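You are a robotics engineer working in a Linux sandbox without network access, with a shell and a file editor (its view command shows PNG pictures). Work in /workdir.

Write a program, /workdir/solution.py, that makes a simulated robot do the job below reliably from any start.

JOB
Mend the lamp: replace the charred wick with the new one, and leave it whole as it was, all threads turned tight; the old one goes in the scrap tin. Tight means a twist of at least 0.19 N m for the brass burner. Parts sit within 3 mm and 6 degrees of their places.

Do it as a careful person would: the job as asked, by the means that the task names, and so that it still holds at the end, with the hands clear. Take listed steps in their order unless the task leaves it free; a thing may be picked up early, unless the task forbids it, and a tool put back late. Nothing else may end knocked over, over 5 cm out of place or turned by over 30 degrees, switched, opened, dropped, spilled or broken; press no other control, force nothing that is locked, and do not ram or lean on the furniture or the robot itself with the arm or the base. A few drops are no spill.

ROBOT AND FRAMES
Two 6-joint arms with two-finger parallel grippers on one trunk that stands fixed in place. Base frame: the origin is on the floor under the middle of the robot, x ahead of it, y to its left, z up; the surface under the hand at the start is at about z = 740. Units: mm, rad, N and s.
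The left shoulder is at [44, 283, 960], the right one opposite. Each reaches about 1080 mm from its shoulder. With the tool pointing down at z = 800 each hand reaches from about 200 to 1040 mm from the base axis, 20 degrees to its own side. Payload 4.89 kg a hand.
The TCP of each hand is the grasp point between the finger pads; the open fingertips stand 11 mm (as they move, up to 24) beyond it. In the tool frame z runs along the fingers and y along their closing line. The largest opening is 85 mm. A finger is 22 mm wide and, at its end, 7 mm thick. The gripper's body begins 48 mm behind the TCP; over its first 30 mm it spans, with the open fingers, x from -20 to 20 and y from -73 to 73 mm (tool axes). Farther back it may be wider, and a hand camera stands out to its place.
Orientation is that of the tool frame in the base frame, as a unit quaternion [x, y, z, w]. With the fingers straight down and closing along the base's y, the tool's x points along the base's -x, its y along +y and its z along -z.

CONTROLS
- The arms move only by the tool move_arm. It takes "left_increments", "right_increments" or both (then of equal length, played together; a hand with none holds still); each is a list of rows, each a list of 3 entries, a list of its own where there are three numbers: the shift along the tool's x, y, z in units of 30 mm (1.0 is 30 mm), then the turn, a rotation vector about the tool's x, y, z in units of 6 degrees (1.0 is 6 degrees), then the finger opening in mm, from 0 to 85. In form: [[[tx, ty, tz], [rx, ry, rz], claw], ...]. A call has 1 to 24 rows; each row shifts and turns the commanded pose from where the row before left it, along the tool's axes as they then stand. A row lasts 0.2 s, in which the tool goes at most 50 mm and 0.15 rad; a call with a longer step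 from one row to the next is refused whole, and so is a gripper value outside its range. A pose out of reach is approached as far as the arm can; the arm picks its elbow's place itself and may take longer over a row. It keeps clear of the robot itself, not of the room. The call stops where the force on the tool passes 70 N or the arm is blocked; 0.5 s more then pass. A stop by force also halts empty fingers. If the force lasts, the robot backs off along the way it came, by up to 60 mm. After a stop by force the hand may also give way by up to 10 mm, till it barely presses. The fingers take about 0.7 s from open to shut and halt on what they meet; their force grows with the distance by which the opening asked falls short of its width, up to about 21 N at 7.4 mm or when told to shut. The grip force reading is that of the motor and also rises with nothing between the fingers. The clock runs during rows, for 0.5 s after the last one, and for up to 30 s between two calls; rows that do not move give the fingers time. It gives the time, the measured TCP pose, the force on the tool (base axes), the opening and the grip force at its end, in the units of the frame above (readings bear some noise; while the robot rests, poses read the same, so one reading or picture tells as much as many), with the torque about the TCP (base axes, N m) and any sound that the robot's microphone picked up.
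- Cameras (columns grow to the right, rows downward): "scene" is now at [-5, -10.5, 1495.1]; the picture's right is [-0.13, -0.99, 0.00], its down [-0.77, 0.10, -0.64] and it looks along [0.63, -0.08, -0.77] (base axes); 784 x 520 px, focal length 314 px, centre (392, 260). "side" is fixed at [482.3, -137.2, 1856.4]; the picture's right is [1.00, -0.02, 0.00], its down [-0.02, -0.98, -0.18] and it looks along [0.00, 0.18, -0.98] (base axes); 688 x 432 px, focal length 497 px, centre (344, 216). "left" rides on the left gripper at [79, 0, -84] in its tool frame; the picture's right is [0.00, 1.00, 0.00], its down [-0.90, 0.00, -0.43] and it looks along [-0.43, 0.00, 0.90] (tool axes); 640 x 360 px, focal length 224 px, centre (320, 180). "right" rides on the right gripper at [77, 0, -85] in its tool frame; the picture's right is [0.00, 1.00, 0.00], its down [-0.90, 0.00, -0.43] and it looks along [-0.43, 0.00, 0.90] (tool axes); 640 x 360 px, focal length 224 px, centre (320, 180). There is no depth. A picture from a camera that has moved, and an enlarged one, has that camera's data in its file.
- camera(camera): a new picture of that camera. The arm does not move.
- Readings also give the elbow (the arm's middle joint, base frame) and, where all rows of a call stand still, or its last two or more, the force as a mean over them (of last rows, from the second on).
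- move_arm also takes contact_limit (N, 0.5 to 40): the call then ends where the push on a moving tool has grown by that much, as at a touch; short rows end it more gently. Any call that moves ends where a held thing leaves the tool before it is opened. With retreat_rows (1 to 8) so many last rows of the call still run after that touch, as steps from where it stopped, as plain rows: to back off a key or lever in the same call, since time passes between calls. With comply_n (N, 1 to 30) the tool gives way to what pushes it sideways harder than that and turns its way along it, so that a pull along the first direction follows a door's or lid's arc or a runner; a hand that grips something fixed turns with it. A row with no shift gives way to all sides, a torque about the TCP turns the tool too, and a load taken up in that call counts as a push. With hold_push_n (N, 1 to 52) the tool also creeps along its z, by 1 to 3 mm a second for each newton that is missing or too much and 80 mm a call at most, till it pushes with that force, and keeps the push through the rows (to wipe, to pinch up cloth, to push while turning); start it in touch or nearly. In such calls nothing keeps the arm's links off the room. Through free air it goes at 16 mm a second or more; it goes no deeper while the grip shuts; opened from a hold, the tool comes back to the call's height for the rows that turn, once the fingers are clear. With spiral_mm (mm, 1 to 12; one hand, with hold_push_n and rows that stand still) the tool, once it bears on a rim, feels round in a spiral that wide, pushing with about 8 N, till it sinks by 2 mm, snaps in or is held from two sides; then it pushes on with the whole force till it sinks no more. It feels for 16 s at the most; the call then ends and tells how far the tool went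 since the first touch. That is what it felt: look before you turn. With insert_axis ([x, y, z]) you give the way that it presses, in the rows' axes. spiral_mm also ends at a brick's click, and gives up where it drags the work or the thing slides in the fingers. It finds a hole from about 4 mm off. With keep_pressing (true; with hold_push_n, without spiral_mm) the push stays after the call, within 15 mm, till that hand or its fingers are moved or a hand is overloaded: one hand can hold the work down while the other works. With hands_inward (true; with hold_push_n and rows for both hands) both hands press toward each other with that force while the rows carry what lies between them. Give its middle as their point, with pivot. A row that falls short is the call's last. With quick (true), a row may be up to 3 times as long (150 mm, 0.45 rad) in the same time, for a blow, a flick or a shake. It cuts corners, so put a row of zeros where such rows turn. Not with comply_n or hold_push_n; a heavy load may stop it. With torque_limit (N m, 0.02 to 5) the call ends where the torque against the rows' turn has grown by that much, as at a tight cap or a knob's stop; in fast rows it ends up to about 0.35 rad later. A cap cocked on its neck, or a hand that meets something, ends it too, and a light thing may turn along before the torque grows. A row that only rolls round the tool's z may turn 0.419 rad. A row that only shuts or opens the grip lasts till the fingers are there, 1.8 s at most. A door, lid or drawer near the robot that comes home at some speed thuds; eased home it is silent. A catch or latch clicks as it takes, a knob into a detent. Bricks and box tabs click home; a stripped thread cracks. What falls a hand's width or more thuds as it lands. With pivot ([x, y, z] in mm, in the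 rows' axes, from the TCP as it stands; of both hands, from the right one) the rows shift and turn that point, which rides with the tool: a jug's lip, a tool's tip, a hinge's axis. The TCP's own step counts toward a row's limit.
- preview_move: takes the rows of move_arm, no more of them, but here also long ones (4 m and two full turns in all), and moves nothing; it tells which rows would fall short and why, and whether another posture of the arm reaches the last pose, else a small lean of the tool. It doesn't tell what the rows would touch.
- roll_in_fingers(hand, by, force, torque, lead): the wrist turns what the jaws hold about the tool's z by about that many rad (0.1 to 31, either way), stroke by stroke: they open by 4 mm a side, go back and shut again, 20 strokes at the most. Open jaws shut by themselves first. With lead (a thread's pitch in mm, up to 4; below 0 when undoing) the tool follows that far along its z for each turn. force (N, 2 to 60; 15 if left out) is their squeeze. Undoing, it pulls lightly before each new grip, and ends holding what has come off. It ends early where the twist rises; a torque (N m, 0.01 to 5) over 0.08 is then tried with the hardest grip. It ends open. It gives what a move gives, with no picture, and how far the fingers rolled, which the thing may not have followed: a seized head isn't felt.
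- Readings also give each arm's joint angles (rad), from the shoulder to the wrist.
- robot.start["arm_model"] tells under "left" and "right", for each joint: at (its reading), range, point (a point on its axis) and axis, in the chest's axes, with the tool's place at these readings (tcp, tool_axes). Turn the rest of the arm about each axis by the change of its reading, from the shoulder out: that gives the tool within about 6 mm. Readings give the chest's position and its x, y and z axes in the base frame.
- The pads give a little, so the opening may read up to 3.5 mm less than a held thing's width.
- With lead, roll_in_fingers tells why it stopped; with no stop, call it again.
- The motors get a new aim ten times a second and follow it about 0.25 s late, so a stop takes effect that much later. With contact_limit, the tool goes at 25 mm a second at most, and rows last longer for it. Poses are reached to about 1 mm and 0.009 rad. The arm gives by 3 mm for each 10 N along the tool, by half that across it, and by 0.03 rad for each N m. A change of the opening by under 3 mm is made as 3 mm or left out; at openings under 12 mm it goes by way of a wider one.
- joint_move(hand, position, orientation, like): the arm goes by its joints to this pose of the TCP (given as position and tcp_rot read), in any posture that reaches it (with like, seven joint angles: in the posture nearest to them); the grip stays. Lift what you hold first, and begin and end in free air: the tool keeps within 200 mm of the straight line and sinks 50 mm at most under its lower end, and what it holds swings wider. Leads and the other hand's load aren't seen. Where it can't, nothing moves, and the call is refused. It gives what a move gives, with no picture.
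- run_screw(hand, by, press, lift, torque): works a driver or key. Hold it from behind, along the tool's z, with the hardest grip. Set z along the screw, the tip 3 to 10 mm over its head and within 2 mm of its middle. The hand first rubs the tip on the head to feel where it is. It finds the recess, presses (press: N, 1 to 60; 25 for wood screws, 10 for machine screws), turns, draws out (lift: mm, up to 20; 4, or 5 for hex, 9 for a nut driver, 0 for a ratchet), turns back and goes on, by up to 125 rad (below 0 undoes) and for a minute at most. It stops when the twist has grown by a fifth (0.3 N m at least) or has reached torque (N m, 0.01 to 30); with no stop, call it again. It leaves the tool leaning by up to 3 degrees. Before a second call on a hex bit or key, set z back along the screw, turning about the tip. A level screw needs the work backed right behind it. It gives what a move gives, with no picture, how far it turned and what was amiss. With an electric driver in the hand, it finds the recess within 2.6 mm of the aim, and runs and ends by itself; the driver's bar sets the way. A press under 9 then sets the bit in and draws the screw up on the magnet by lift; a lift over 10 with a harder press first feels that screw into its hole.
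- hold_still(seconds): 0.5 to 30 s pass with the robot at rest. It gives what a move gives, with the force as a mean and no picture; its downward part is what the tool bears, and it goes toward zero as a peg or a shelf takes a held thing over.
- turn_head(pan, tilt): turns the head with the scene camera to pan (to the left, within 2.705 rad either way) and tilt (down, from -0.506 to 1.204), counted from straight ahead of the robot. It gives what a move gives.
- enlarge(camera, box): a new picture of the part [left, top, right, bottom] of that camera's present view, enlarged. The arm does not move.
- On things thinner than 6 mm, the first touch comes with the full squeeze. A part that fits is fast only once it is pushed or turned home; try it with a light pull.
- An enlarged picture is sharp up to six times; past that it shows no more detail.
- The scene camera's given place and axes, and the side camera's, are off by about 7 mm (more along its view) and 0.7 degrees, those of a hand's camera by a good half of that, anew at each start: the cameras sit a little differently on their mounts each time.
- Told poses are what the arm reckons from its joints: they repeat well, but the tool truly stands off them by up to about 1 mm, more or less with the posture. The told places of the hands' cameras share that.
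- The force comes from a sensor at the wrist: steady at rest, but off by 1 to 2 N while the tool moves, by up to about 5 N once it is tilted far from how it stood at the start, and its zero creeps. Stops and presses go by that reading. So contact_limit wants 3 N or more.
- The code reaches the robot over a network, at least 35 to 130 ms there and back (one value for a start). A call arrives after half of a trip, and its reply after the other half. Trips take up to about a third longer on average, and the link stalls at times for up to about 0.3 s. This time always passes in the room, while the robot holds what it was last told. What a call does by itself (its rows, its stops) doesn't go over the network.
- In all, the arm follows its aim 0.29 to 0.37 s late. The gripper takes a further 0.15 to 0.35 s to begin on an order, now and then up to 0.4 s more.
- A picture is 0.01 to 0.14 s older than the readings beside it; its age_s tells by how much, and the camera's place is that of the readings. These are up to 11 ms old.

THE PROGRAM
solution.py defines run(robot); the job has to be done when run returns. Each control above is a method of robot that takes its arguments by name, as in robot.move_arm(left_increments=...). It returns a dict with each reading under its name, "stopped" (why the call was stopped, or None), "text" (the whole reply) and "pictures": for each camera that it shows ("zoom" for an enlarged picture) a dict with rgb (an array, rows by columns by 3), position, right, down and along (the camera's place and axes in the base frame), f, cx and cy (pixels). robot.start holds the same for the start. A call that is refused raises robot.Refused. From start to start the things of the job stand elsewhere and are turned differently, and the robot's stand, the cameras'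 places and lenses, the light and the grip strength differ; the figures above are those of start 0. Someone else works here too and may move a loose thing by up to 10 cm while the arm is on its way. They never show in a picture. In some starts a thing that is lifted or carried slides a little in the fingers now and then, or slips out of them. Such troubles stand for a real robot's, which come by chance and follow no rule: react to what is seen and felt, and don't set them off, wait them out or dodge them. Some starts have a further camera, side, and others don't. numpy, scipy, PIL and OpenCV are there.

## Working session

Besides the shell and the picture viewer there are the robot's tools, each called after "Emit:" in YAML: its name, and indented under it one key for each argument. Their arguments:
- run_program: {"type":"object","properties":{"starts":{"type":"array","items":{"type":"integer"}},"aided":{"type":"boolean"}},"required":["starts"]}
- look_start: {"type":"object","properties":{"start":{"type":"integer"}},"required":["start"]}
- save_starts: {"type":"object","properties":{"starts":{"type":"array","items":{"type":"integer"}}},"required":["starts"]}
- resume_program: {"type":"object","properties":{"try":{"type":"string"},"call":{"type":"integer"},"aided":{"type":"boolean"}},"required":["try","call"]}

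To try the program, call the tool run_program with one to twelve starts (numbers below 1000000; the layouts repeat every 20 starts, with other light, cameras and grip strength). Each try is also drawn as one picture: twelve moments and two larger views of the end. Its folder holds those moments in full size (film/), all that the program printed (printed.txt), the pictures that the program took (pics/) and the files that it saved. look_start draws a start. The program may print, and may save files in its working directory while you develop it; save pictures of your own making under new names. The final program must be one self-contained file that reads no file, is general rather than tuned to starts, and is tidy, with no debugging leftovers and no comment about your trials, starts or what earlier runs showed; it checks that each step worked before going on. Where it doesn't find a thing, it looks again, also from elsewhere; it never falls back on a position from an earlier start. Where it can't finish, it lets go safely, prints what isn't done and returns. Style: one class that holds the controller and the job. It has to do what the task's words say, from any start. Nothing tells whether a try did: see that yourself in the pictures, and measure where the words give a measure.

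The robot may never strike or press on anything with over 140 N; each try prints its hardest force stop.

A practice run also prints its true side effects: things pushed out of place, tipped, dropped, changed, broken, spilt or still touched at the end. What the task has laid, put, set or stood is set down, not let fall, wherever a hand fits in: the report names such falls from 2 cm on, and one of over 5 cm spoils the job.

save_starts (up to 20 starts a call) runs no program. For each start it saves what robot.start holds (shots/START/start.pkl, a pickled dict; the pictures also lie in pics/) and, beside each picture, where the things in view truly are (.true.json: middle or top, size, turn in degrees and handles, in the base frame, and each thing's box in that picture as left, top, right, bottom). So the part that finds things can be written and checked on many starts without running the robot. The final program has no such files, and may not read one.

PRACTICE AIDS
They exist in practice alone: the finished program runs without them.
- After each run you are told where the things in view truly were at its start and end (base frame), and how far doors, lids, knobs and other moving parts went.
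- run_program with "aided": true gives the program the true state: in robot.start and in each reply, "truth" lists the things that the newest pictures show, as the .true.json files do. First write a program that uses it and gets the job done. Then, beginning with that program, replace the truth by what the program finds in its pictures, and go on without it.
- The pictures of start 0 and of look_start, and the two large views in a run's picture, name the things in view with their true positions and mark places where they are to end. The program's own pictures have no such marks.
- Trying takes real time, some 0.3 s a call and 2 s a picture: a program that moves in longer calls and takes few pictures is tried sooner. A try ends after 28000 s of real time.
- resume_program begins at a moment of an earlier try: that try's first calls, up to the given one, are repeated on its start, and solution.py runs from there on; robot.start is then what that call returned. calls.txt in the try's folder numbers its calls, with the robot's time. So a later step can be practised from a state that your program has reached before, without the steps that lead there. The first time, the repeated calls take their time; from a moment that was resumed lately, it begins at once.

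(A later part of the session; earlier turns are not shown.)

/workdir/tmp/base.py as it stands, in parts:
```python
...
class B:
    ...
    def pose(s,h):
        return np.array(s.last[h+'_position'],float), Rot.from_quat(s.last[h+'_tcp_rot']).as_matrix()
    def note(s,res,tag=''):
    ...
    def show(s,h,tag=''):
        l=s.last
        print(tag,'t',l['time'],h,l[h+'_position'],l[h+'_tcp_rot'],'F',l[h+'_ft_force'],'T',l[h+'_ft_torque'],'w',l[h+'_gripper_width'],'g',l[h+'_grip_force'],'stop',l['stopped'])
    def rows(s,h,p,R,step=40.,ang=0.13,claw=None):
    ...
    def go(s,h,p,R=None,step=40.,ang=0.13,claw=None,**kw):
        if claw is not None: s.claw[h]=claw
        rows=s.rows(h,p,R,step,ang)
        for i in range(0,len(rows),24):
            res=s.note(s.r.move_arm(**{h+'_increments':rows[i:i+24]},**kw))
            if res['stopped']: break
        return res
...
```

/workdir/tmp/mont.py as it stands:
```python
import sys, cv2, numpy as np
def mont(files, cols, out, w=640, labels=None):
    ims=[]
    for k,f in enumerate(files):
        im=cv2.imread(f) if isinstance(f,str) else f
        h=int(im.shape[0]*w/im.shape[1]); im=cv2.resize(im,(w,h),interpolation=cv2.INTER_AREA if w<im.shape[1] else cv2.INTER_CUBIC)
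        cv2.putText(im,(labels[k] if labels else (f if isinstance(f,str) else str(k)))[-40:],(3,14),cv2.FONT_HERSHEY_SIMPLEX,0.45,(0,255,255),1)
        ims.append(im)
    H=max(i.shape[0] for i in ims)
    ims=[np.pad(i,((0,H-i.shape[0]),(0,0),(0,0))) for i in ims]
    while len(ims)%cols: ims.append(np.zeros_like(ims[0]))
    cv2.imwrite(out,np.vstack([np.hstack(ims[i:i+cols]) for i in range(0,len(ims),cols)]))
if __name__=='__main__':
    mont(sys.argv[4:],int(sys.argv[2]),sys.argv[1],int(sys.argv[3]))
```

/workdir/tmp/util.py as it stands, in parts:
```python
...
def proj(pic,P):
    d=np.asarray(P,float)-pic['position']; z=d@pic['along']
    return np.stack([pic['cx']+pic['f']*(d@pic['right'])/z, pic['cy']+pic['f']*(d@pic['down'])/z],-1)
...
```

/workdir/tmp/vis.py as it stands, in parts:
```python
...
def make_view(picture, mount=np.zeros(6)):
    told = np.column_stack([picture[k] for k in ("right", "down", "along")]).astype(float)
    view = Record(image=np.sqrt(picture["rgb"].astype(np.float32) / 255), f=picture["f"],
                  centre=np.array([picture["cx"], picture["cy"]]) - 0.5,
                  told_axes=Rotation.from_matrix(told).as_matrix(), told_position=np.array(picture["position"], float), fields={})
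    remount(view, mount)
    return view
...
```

View /workdir/tmp/a.png

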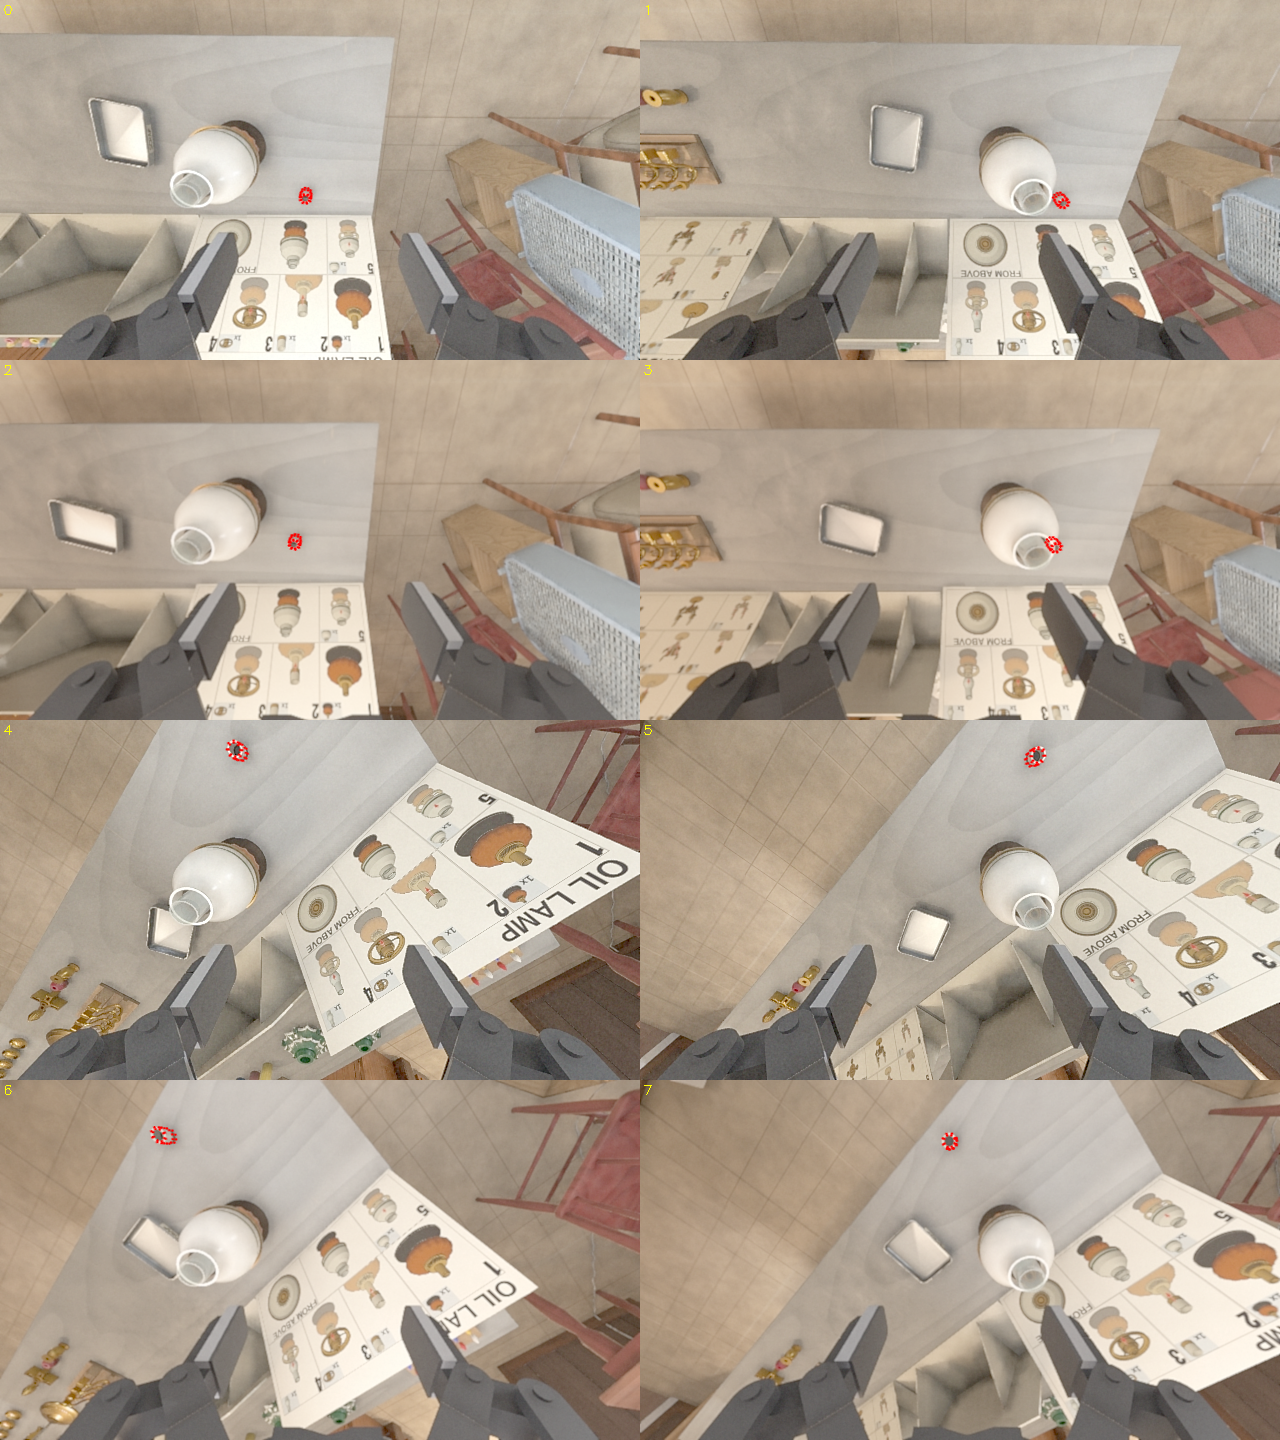

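```bash
cd /workdir/tmp; cat > main.py <<'EOF'
"""Mend an oil lamp: take it apart, change its wick and put it together again.

Lengths are in mm and angles in rad, in the robot's base frame unless said otherwise.
The lamp's parts are solids of revolution; they are found by fitting their outlines
to the edges in the pictures of the hand cameras.
"""
from types import SimpleNamespace as Record

import cv2
import numpy as np
from scipy.ndimage import gaussian_filter1d
from scipy.optimize import least_squares
from scipy.spatial.transform import Rotation

UP = np.array([0.0, 0.0, 1.0])
HANDS = {"left": 1.0, "right": -1.0}
TABLE = 740.0            # height of the table top
BACKDROP = 270.0         # height of the leaflets that stand along its back
CLUTTER = 80.0           # height allowed for anything else on it
PITCH = 2.0              # of the burner's thread
THREAD_TURN = 4 * np.pi  # from the start of that thread till it is tight
TIGHT = 0.31             # N m, well over what is asked and under what turns the font along
PINCH = 14.0             # how far beyond the TCP the pads bear on a part
FINGERTIP = 25.0         # how far beyond the TCP the fingers reach at most

# The hand as spheres in the tool frame: x, y, z, radius.
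HAND_BODY = np.array([
    (0, 30, 5, 14), (0, -30, 5, 14), (0, 40, -30, 16), (0, -40, -30, 16),
    (0, 55, -65, 22), (0, -55, -65, 22), (0, 0, -90, 42), (0, 0, -150, 45),
    (0, 0, -242, 60), (80, 0, -100, 36)], float)

# A map of the table top.
CELL = 4.0
CELLS = np.stack(np.meshgrid(np.arange(200, 1200, CELL), np.arange(-800, 800, CELL), [TABLE],
                             indexing="ij"), -1)[:, :, 0]


# ---------------------------------------------------------------- the things of the job

def solid(name, height, radius, rings, profile, **handling):
    """A round thing: rings are (radius, level, half the arc that shows, in degrees),
    profile is its side as (radius, level) corners."""
    return Record(name=name, height=height, radius=radius, rings=rings,
                  sides=list(zip(profile[:-1], profile[1:])), base=None, axis=UP, **handling)


def whole_lamp():
    return solid("lamp", 221, 64, [(28, 203, 180), (17.8, 221, 120), (64.2, 104, 90), (56, 2, 60)],
                 [(60, 104), (60, 123), (54, 151), (39, 171), (27.5, 180)])


def font():
    return solid("font", 115, 56, [(6.8, 115, 180), (19.1, 87, 110), (23, 76, 80)], [])


def wick(name, width):
    return solid(name, 30, 12.6, [(12.25, 30, 180), (9.5, 30, 180), (12.6, 10, 70), (12.6, 0, 70)],
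                 [(12.4, 0), (12.3, 30)], seat=87, grip=37, width=width, opening=48)


def burner():
    return solid("burner", 49, 64.2,
                 [(9.2, 49, 180), (14.6, 47, 180), (51, 17, 180), (62, 25.5, 180), (64.2, 26, 180)],
                 [], seat=78, grip=38.4, width=54.2, opening=68)


def chimney():
    return solid("chimney", 130, 30, [(17.8, 130, 180), (15.8, 130, 180)], [(17.5, 88), (17.6, 128)],
                 seat=91, grip=114, width=34.1, opening=60)


def shade():
    return solid("shade", 105, 60, [(28.03, 105, 180), (24.88, 105, 180)],
                 [(60, 2), (60, 25), (54, 53), (39, 73), (27.5, 82)],
                 seat=98, grip=103, width=53.6, opening=80)


def scrap_tin():
    return Record(name="tin", height=22, radius=82, half=np.array([64.0, 49.0]), floor=4.0, base=None)


# ---------------------------------------------------------------- geometry

def length(v):
    return np.linalg.norm(v, axis=-1)


def unit(v):
    return v / np.maximum(length(v), 1e-9)[..., None]


def turn_by(vector):
    return Rotation.from_rotvec(vector).as_matrix()


def turn_of(matrix):
    return Rotation.from_matrix(matrix).as_rotvec()


def at_height(point, z):
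    return np.array([point[0], point[1], z], float)


def tool_down(yaw, lean=0.0):
    """The tool pointing down, with its camera behind it and its tip leaning toward yaw."""
    return turn_by(yaw * UP) @ np.diag([-1.0, 1.0, -1.0]) @ turn_by([0, -lean, 0])


def yaw_of(rotation):
    return np.arctan2(-rotation[0, 1], rotation[1, 1])


def waypoints(start, goal, step, turn):
    """Evenly spaced poses from start to goal; the yaw never passes the wrist's end stop."""
    yaws = yaw_of(start[1]), yaw_of(goal[1])
    first, last = (turn_by(-yaw * UP) @ pose[1] for yaw, pose in zip(yaws, (start, goal)))
    tilt, spin, shift = turn_of(first.T @ last), yaws[1] - yaws[0], goal[0] - start[0]
    count = int(np.ceil(max(length(shift) / step, (abs(spin) + length(tilt)) / turn, 1)))
    return [(start[0] + t * shift, turn_by((yaws[0] + t * spin) * UP) @ first @ turn_by(t * tilt))
            for t in np.linspace(0, 1, count + 1)]


def grid(centre, half, step):
    ticks = np.arange(-int(half / step), int(half / step) + 1) * step
    return centre + np.stack(np.meshgrid(ticks, ticks, [0.0]), -1).reshape(-1, 3)


def peaks(places, values, apart, count):
    """The best places, no two of them closer than apart."""
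    values = np.array(values, float)
    for _ in range(count):
        if len(values) and np.isfinite(values.max()):
            best = places[values.argmax()]
            values[length(places - best) < apart] = -np.inf
            yield best


# ---------------------------------------------------------------- pictures

def make_view(picture, mount):
    axes = np.column_stack([picture[key] for key in ("right", "down", "along")])
    view = Record(image=np.sqrt(picture["rgb"].astype(np.float32) / 255), fields={},
                  f=picture["f"], centre=np.array([picture["cx"], picture["cy"]]) - 0.5,
                  told=(np.array(picture["position"], float), turn_by(turn_of(axes))))
    return remount(view, mount)


def remount(view, mount):
    """Correct the told pose of the camera by mount: a shift and a turn in its own axes."""
    position, axes = view.told
    view.position, view.axes = position + axes @ mount[:3], axes @ turn_by(mount[3:])
    return view


def project(view, points):
    local = (points - view.position) @ view.axes
    return view.centre + view.f * local[..., :2] / np.maximum(local[..., 2:], 1.0)


def in_frame(view, pixels, margin=2.0):
    size = np.array(view.image.shape[1::-1])
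    return ((pixels > margin) & (pixels < size - 1 - margin)).all(-1)


def sample(image, pixels, border=cv2.BORDER_REPLICATE):
    flat = pixels.reshape(-1, 2).astype(np.float32)
    block = np.resize(flat, (-(-len(flat) // 1024), 1024, 2))
    values = cv2.remap(image, block, None, cv2.INTER_LINEAR, borderMode=border)
    return values.reshape(-1, image.shape[2])[:len(flat)].reshape(*pixels.shape[:-1], -1)


def slopes(image):
    return [cv2.Sobel(image, cv2.CV_32F, *order) / 8 for order in ((1, 0), (0, 1))]


def edge_field(view, blur):
    """The direction of the edges as a doubled angle, spread over blur pixels."""
    level = round(2 * np.log2(max(blur, 0.5)))
    if level not in view.fields:
        blur = 2 ** (level / 2)
        fine = float(np.clip(blur / 2, 0.7, 2.0))
        gx, gy = slopes(fine * cv2.GaussianBlur(view.image, (0, 0), fine))
        xx, yy, xy = (gx * gx).sum(-1), (gy * gy).sum(-1), (gx * gy).sum(-1)
        field = np.dstack([xx - yy, 2 * xy]) / (xx + yy + 0.012 ** 2)[..., None]
        view.fields[level] = cv2.GaussianBlur(field, (0, 0), blur)
    return view.fields[level]


def outline(shape, bases, axes, eye, count):
    """Points on the edges of a shape, their tangents and whether they show, for many poses."""
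    height = ((eye - bases) * axes).sum(-1)[:, None]
    aside = eye - bases - height * axes
    distance = length(aside)[:, None] + 1e-6
    ones = np.ones((len(bases), 1))
    pieces = []
    for radius, level, arc in shape.rings:
        n = max(4, int(count * arc / 180))
        angle = ones * np.radians(arc) * ((np.arange(n) + 0.5) * 2 / n - 1)
        pieces.append((np.tile([radius, level, 0, 0, 1], (n, 1)), angle, np.isfinite(angle)))
    for (r0, z0), (r1, z1) in shape.sides:
        n = max(2, int(count * np.hypot(r1 - r0, z1 - z0) / (4 * shape.radius)))
        rows = [r0, z0, r1 - r0, z1 - z0, 0] + np.outer((np.arange(n) + 0.5) / n, [r1 - r0, z1 - z0, 0, 0, 0])
        cosine = (rows[:, 0] - (rows[:, 1] - height) * (r1 - r0) / (z1 - z0)) / distance
        for sign in (1, -1):
            pieces.append((rows, sign * np.arccos(np.clip(cosine, -1, 1)), np.abs(cosine) < 0.95))
    rows, angles, shown = zip(*pieces)
    radius, level, out, up, around = np.vstack(rows).T[..., None]
    angle = np.hstack(angles)[..., None]
    toward = unit(aside + [1e-6, 0, 0])[:, None]
    across = np.cross(axes[:, None], toward)
    outward = np.cos(angle) * toward + np.sin(angle) * across
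    sideways = np.cos(angle) * across - np.sin(angle) * toward
    points = bases[:, None] + radius * outward + level * axes[:, None]
    return points, unit(out * outward + up * axes[:, None] + around * sideways), np.hstack(shown)


def agreement(view, points, tangents, shown, tolerance):
    """How well edges run along the given points, from -1 to 1, for many poses."""
    pixels = project(view, points)
    u, v = np.moveaxis(unit(project(view, points + 0.1 * tangents) - pixels), -1, 0)
    blur = tolerance * view.f / np.median(length(points[:, 0] - view.position))
    field = sample(edge_field(view, blur), pixels, cv2.BORDER_CONSTANT)
    match = field[..., 0] * (v * v - u * u) - field[..., 1] * 2 * u * v
    return (match * shown).sum(-1) / np.maximum(shown.sum(-1), 1)


def score(shape, view, bases, axes, tolerance, count=24):
    axes = np.broadcast_to(axes, bases.shape)
    return np.concatenate([
        agreement(view, *outline(shape, bases[k:k + 3000], axes[k:k + 3000], view.position, count), tolerance)
        for k in range(0, len(bases), 3000)])


def match_edges(shape, view, base, axis, reach):
    """For each point of the outline the nearest clear edge: its pixel, its normal, if there is one."""
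    points, tangents, shown = (x[0] for x in outline(shape, base[None], axis[None], view.position, 72))
    pixels = project(view, points)
    along = unit(project(view, points + 0.1 * tangents) - pixels)
    normal = along[:, ::-1] * [1, -1]
    span = max(2.0, reach * view.f / np.median(length(points - view.position)))
    steps = np.arange(-np.ceil(span) - 3, np.ceil(span) + 3.1, 0.5)
    lines = pixels[:, None] + steps[:, None] * normal[:, None]
    strip = np.mean([sample(view.image, lines + k * along[:, None]) for k in range(-2, 3)], 0)
    slope = 2 * length(gaussian_filter1d(strip, 2.0, axis=1, order=1, mode="nearest"))
    inner = slope[:, 1:-1]
    merit = ((inner >= slope[:, :-2]) & (inner > slope[:, 2:]) & (np.abs(steps[1:-1]) <= span)) \
        * np.minimum(inner, 0.05) * np.exp(-(steps[1:-1] / span) ** 2)
    best = merit.argmax(1) + 1
    before, top, after = (slope[np.arange(len(best)), best + k] for k in (-1, 0, 1))
    shift = steps[best] + 0.25 * (before - after) / np.minimum(before - 2 * top + after, -1e-9)
    found = shown & (merit.max(1) > 0) & (top > 0.007) & in_frame(view, pixels, span)
    return pixels + np.where(found, shift, 0)[:, None] * normal, normal, found


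def misfit(shape, view, base, axis, edges):
    """How far the matched edges lie off the outline, in mm."""
    points = outline(shape, base[None], axis[None], view.position, 72)[0][0]
    pixels, normal, found = edges
    return (((project(view, points) - pixels) * normal).sum(-1) * length(points - view.position) / view.f)[found]


def posed(shape, base, axis, changes):
    """Poses after changes: three shifts, and two tilts about the shape's top."""
    side = unit(np.cross(axis, [1.0, 0, 0] if abs(axis[0]) < 0.9 else [0, 1.0, 0]))
    axes = unit(axis + changes[:, 3:4] * np.cross(side, axis) + changes[:, 4:5] * side)
    return base + changes[:, :3] + shape.height * (axis - axes), axes


def fit(shape, view, base, axis, aside, rise=0.0, tilt=0.0):
    """The pose within the given bounds that suits the picture best, and how well it does."""
    spread = np.array([aside, aside, rise, tilt, tilt], float)
    lever = np.array([1, 1, 1] + [max(shape.height, shape.radius) / 2] * 2)
    random = np.random.default_rng(0)
    step = 0.3
    while (count := np.prod(np.maximum(spread * lever / step, 1))) > 4000:
        step *= 1.2
    changes = np.vstack([np.zeros(5), random.uniform(-1, 1, (int(count) + 200, 5)) * spread])
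    while True:
        best = changes[np.argsort(-score(shape, view, *posed(shape, base, axis, changes), step))[:24]]
        if step <= 0.3:
            break
        jitter = random.normal(size=(24, 24, 5)) * np.minimum(0.7 * step / lever, spread / 2)
        jitter[:, 0] = 0
        changes = np.clip((best[:, None] + jitter).reshape(-1, 5), -spread, spread)
        step *= 0.75

    def pose(share):
        return [x[0] for x in posed(shape, base, axis, share[None] * spread)]

    share = best[0] / np.maximum(spread, 1e-9)
    for reach in (0.8, 0.6):
        edges = match_edges(shape, view, *pose(share), reach)
        share = least_squares(lambda s: np.r_[misfit(shape, view, *pose(s), edges) / 0.15, s],
                              share, loss="soft_l1", max_nfev=12).x
    base, axis = pose(share)
    return Record(base=base, axis=axis, quality=score(shape, view, base[None], axis, 0.3, 72)[0])


def fit_mount(shape, views, base):
    """The error of a camera's mount, and the place of an upright shape that all its views show."""
    fits = [fit(shape, view, base, UP, 14, 10) for view in views]
    good = [(view, found.base) for view, found in zip(views, fits) if found.quality > 0.45]
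    if len(good) < 4:
        return None
    views, bases = zip(*good)
    state = np.r_[np.zeros(6), base[:2]]
    for reach in (0.8, 0.6):
        edges = [match_edges(shape, view, place, UP, reach) for view, place in zip(views, bases)]

        def errors(x):
            place = at_height(x[6:], base[2])
            return np.concatenate([x[:3] / 3, x[3:6] / 0.007] + [
                misfit(shape, remount(view, x[:6]), place, UP, e) / 0.15 for view, e in zip(views, edges)])

        state = least_squares(errors, state, loss="soft_l1", x_scale=[1, 1, 1, 0.003, 0.003, 0.003, 1, 1]).x
        typical = 0.15 * np.median(np.abs(errors(state)))
        bases = [at_height(state[6:], base[2])] * len(views)
    return (state[:6], bases[0]) if typical < 0.2 else None


def tin_score(tin, view, places, tolerance):
    """How well the tin's rim, turned as suits best, matches at each place."""
    run, ends = np.linspace(-0.8, 0.8, 7), np.ones(7)
    rim = np.vstack([np.c_[run, ends], np.c_[run, -ends], np.c_[ends, run], np.c_[-ends, run]]) * tin.half
    along = np.repeat(np.eye(2), 14, 0)
    shown = np.ones((len(places), len(rim)), bool)
    turns = (turn_by(yaw * UP)[:, :2].T for yaw in np.arange(0, np.pi, tolerance / 30))
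    return np.max([agreement(view, places[:, None] + rim @ turn + tin.height * UP, along @ turn, shown, tolerance)
                   for turn in turns], 0)


def disc(radius):
    size = 2 * round(radius / CELL) + 1
    return cv2.getStructuringElement(cv2.MORPH_ELLIPSE, (size, size))


def bare_table(view, near):
    """The cells of the map that show the bare top on which near stands."""
    pixels = project(view, CELLS)
    top = sample(cv2.GaussianBlur(view.image, (0, 0), 0.8), pixels)
    light = 2 * np.log(cv2.GaussianBlur(top, (0, 0), 1.0) + 0.05)
    smooth = (np.hypot(*slopes(light.mean(-1))) < 0.04) & in_frame(view, pixels) \
        & (np.hypot(*slopes(light[..., 0] - light[..., 2])) < 0.02)
    count, labels = cv2.connectedComponents(cv2.erode(np.uint8(smooth), disc(8)), connectivity=4)
    distance = length(CELLS[..., :2] - near[:2])
    votes = np.bincount(labels[(distance > 60) & (distance < 100)], minlength=count)
    votes[0] = 0
    keep = (votes > 0.3 * votes.max()) & (np.bincount(labels.ravel()) * CELL ** 2 > 150 ** 2)
    return cv2.dilate(np.uint8(keep[labels]), disc(12)) > 0


# ---------------------------------------------------------------- the controller and the job

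class LampMender:
    """Takes the lamp apart, changes the wick and builds the lamp up again, with one hand at a time."""

    def __init__(self, robot):
        self.robot = robot
        self.reading = robot.start
        self.aim = {hand: self.measured(hand) for hand in HANDS}
        self.claw = {hand: 85.0 for hand in HANDS}
        self.mount = {}
        self.hand = None
        self.load = None
        self.font, self.tin = font(), scrap_tin()
        self.old_wick, self.new_wick = wick("charred wick", 23.7), wick("new wick", 25.2)
        self.burner, self.chimney, self.shade = burner(), chimney(), shade()
        self.stack = [self.old_wick, self.burner, self.chimney, self.shade]
        self.things = [self.font, self.tin, self.new_wick] + self.stack
        self.bare = self.top = np.zeros(CELLS.shape[:2], bool)
        self.wall = None
        self.clutter = np.zeros((0, 4))

    # ------------------------------------------------------------ the job

    def mend(self):
        steps = [
            ("find the lamp, the new wick and the tin", self.survey),
            ("take off the shade", lambda: self.set_aside(self.shade)),
            ("take off the chimney", lambda: self.set_aside(self.chimney)),
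            ("unscrew the burner", lambda: self.set_aside(self.burner)),
            ("put the charred wick in the tin", self.scrap_old_wick),
            ("fit the new wick", lambda: self.mount_part(self.new_wick)),
            ("screw the burner tight", lambda: self.mount_part(self.burner)),
            ("put on the chimney", lambda: self.mount_part(self.chimney)),
            ("put on the shade", lambda: self.mount_part(self.shade)),
        ]
        try:
            while steps:
                steps[0][1]()
                steps.pop(0)
            print("The lamp is mended.")
        except (RuntimeError, self.robot.Refused) as trouble:
            print(f"Stopped: {trouble}. Not done: {'; '.join(name for name, _ in steps)}.")
        self.withdraw()

    def set_aside(self, part):
        for _ in range(5):
            spot = self.parking_spot(part)
            grasp, release = self.plan(part, spot)
            if self.pick(part, grasp) and self.put_down(spot, release):
                return
        raise RuntimeError(f"could not set the {part.name} aside")

    def scrap_old_wick(self):
        part = self.old_wick
        for _ in range(5):
            grasp, release = self.plan(part, self.tin.base + self.tin.floor * UP)
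            if self.pick(part, grasp) and self.put_in_tin(release):
                return
        raise RuntimeError("could not bring the charred wick to the tin")

    def mount_part(self, part):
        for _ in range(5):
            grasp, release = self.plan(part, self.seat(part))
            if self.pick(part, grasp) and self.put_on_lamp(release):
                return
        raise RuntimeError(f"could not seat the {part.name}")

    def withdraw(self):
        if self.hand:
            position, rotation = self.aim[self.hand]
            self.travel(self.within_reach(at_height(position, TABLE + 340), rotation), rotation)

    # ------------------------------------------------------------ moving

    def measured(self, hand):
        return (np.array(self.reading[hand + "_position"], float),
                Rotation.from_quat(self.reading[hand + "_tcp_rot"]).as_matrix())

    def sensed(self, name):
        return np.array(self.reading[f"{self.hand}_{name}"], float)

    def move(self, position=None, rotation=None, claw=None, step=40.0, turn=0.13, rest=2, **limits):
        """Move the working hand in a straight line; tells whether it got there unstopped."""
        hand = self.hand
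        start = self.aim[hand]
        goal = (start[0] if position is None else position, start[1] if rotation is None else rotation)
        if claw is not None:
            self.claw[hand] = float(claw)
        path = waypoints(start, goal, step, turn) + [goal] * rest
        rows = [[(r0.T @ (p1 - p0) / 30).tolist(), (np.degrees(turn_of(r0.T @ r1)) / 6).tolist(), self.claw[hand]]
                for (p0, r0), (p1, r1) in zip(path, path[1:])]
        for k in range(0, len(rows), 24):
            self.reading = self.robot.move_arm(**{hand + "_increments": rows[k:k + 24]}, **limits)
            if self.reading["stopped"]:
                break
        position, rotation = self.measured(hand)
        off, twist = position - goal[0], turn_of(goal[1].T @ rotation)
        if self.reading["stopped"] or length(off) > 3 or length(twist) > 0.03:
            self.aim[hand] = position, rotation
            return False
        trim = 0.3 if rest else 0.0
        self.aim[hand] = goal[0] + trim * off, goal[1] @ turn_by(trim * twist)
        return True

    def grip(self, claw):
        self.move(claw=claw, rest=0)
        return float(self.sensed("gripper_width"))

    def travel_height(self, part=None):
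        """The TCP's height at which the fingers, or the part that they hold, pass over everything."""
        tops = [thing.base[2] + thing.height for thing in self.things if thing is not part and thing.base is not None]
        return max(tops) + 20 + (part.grip if part else FINGERTIP)

    def travel(self, position, rotation, claw=None):
        """Go to a pose over the top of everything on the table."""
        here = self.aim[self.hand][0]
        level = self.travel_height(self.load.part if self.load else None)
        legs = [(at_height(here, level), None, None)] if here[2] < level - 2 else []
        if position[2] < level - 2:
            legs.append((at_height(position, level), rotation, claw))
        return all(self.move(*leg, rest=0) for leg in legs) and self.move(position, rotation, claw)

    def use(self, hand):
        """Make this the working hand, with the other one drawn back out of its way."""
        if hand != self.hand:
            self.hand = next(other for other in HANDS if other != hand)
            self.travel(at_height(self.shoulder(self.hand) + [330, 30 * HANDS[self.hand], 0], TABLE + 400),
                        tool_down(0.0), 85)
            self.hand = hand
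        if hand not in self.mount:
            self.calibrate()

    # ------------------------------------------------------------ room to move

    def shoulder(self, hand):
        return self.robot.start["chest position"] + np.array(self.robot.start["arm_model"][hand]["point"][0])

    def spare_reach(self, hand, position, rotation):
        """How much further the arm could stretch at this pose."""
        model = self.robot.start["arm_model"][hand]
        upper_arm, forearm, offset, wrist, tool = length(np.diff(model["point"][3:] + [model["tcp"]], axis=0,
                                                                 prepend=[model["point"][0]]))
        centre = position - (tool + wrist) * rotation[:, 2] - self.shoulder(hand)
        return 0

    def within_reach(self, position, rotation):
        """The position, drawn toward the shoulder as far as the working arm needs."""
        inward = unit(at_height(self.shoulder(self.hand) - position, 0))
        for _ in range(60):
            if self.spare_reach(self.hand, position, rotation) > 10:
                break
            position = position + 10 * inward
        return position
EOF
python - <<'EOF'
from util import *
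m=start(0)['arm_model']['left']; P=np.array(m['point']+[m['tcp']])
print(np.linalg.norm(np.diff(P,axis=0),axis=1), np.linalg.norm(P[3]-P[0]))
for i in range(20):
    s=start(i); print(s['chest position'], np.round(s['chest axes'],3).tolist(), s['arm_model']['left']['point'][0], s['arm_model']['right']['point'][0], s['left_tcp_rot'])
EOF
```

```text
[137.96626399   0.         444.71025399 391.99480864 126.97724206
 141.42040164 142.10003519] 425.04722090610124
[0.1, -0.0, 960.1] [[1.0, 0.0, 0.0], [0.0, 1.0, 0.0], [0.0, 0.0, 1.0]] [60.0, 420.0, 0.0] [60.0, -420.0, 0.0] [0.0, 1.0, 0.0, 0.0]
[0.0, -0.0, 960.0] [[1.0, 0.0, 0.0], [0.0, 1.0, 0.0], [0.0, 0.0, 1.0]] [60.0, 420.0, 0.0] [60.0, -420.0, 0.0] [0.0, 1.0, 0.0, 0.0]
[-0.1, -0.1, 960.1] [[1.0, -0.0, 0.0], [0.0, 1.0, 0.0], [0.0, 0.0, 1.0]] [60.0, 420.0, 0.0] [60.0, -420.0, 0.0] [0.0, 1.0, 0.0, 0.0]
[-0.1, 0.2, 960.1] [[1.0, 0.0, 0.0], [0.0, 1.0, 0.0], [0.0, 0.0, 1.0]] [60.0, 420.0, 0.0] [60.0, -420.0, 0.0] [-0.002, 1.0, 0.0, 0.0]
[-0.1, -0.0, 960.2] [[1.0, 0.0, 0.0], [0.0, 1.0, 0.0], [0.0, 0.0, 1.0]] [60.0, 420.0, 0.0] [60.0, -420.0, 0.0] [-0.003, 1.0, 0.0, -0.001]
[0.1, 0.1, 960.0] [[1.0, 0.0, 0.0], [0.0, 1.0, 0.0], [0.0, 0.0, 1.0]] [60.0, 420.0, 0.0] [60.0, -420.0, 0.0] [0.001, 1.0, 0.0, 0.0]
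[0.1, 0.0, 960.0] [[1.0, 0.0, 0.0], [0.0, 1.0, 0.0], [0.0, 0.0, 1.0]] [60.0, 420.0, 0.0] [60.0, -420.0, 0.0] [0.0, 1.0, 0.0, 0.0]
[0.1, -0.1, 959.9] [[1.0, -0.0, 0.0], [0.0, 1.0, 0.0], [0.0, 0.0, 1.0]] [60.0, 420.0, 0.0] [60.0, -420.0, 0.0] [0.0, 1.0, -0.001, 0.0]
[-0.1, -0.0, 960.0] [[1.0, 0.0, 0.0], [0.0, 1.0, 0.0], [0.0, 0.0, 1.0]] [60.0, 420.0, 0.0] [60.0, -420.0, 0.0] [0.0, 1.0, -0.001, 0.0]
[-0.0, -0.1, 960.1] [[1.0, 0.0, 0.0], [0.0, 1.0, 0.0], [0.0, 0.0, 1.0]] [60.0, 420.0, 0.0] [60.0, -420.0, 0.0] [0.0, 1.0, 0.0, 0.0]
[0.1, 0.1, 959.8] [[1.0, 0.0, 0.0], [0.0, 1.0, 0.0], [0.0, 0.0, 1.0]] [60.0, 420.0, 0.0] [60.0, -420.0, 0.0] [0.0, 1.0, 0.0, 0.0]
[0.1, 0.0, 960.1] [[1.0, 0.0, 0.0], [0.0, 1.0, 0.0], [0.0, 0.0, 1.0]] [60.0, 420.0, 0.0] [60.0, -420.0, 0.0] [0.0, 1.0, 0.0, 0.0]
[0.1, 0.0, 960.0] [[1.0, 0.0, 0.0], [0.0, 1.0, 0.0], [0.0, 0.0, 1.0]] [60.0, 420.0, 0.0] [60.0, -420.0, 0.0] [0.0, 1.0, 0.0, 0.0]
[-0.1, 0.1, 959.9] [[1.0, 0.0, 0.0], [0.0, 1.0, 0.0], [0.0, 0.0, 1.0]] [60.0, 420.0, 0.0] [60.0, -420.0, 0.0] [0.0, 1.0, 0.0, 0.0]
[0.1, 0.0, 960.1] [[1.0, 0.0, 0.0], [0.0, 1.0, 0.0], [0.0, 0.0, 1.0]] [60.0, 420.0, 0.0] [60.0, -420.0, 0.0] [0.0, 1.0, 0.0, 0.0]
[-0.0, -0.1, 959.9] [[1.0, 0.0, 0.0], [0.0, 1.0, 0.0], [0.0, 0.0, 1.0]] [60.0, 420.0, 0.0] [60.0, -420.0, 0.0] [0.0, 1.0, 0.0, 0.0]
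[0.1, 0.0, 960.0] [[1.0, 0.0, 0.0], [0.0, 1.0, 0.0], [0.0, 0.0, 1.0]] [60.0, 420.0, 0.0] [60.0, -420.0, 0.0] [0.0, 1.0, -0.002, 0.001]
[0.1, -0.2, 959.9] [[1.0, 0.0, 0.0], [0.0, 1.0, 0.0], [0.0, 0.0, 1.0]] [60.0, 420.0, 0.0] [60.0, -420.0, 0.0] [0.0, 1.0, 0.0, 0.0]
[0.1, -0.1, 959.9] [[1.0, -0.0, 0.0], [0.0, 1.0, 0.0], [0.0, 0.0, 1.0]] [60.0, 420.0, 0.0] [60.0, -420.0, 0.0] [0.0, 1.0, 0.0, 0.0]
[0.1, 0.1, 959.9] [[1.0, 0.0, 0.0], [0.0, 1.0, 0.0], [0.0, 0.0, 1.0]] [60.0, 420.0, 0.0] [60.0, -420.0, 0.0] [-0.001, 1.0, 0.0, 0.001]
```

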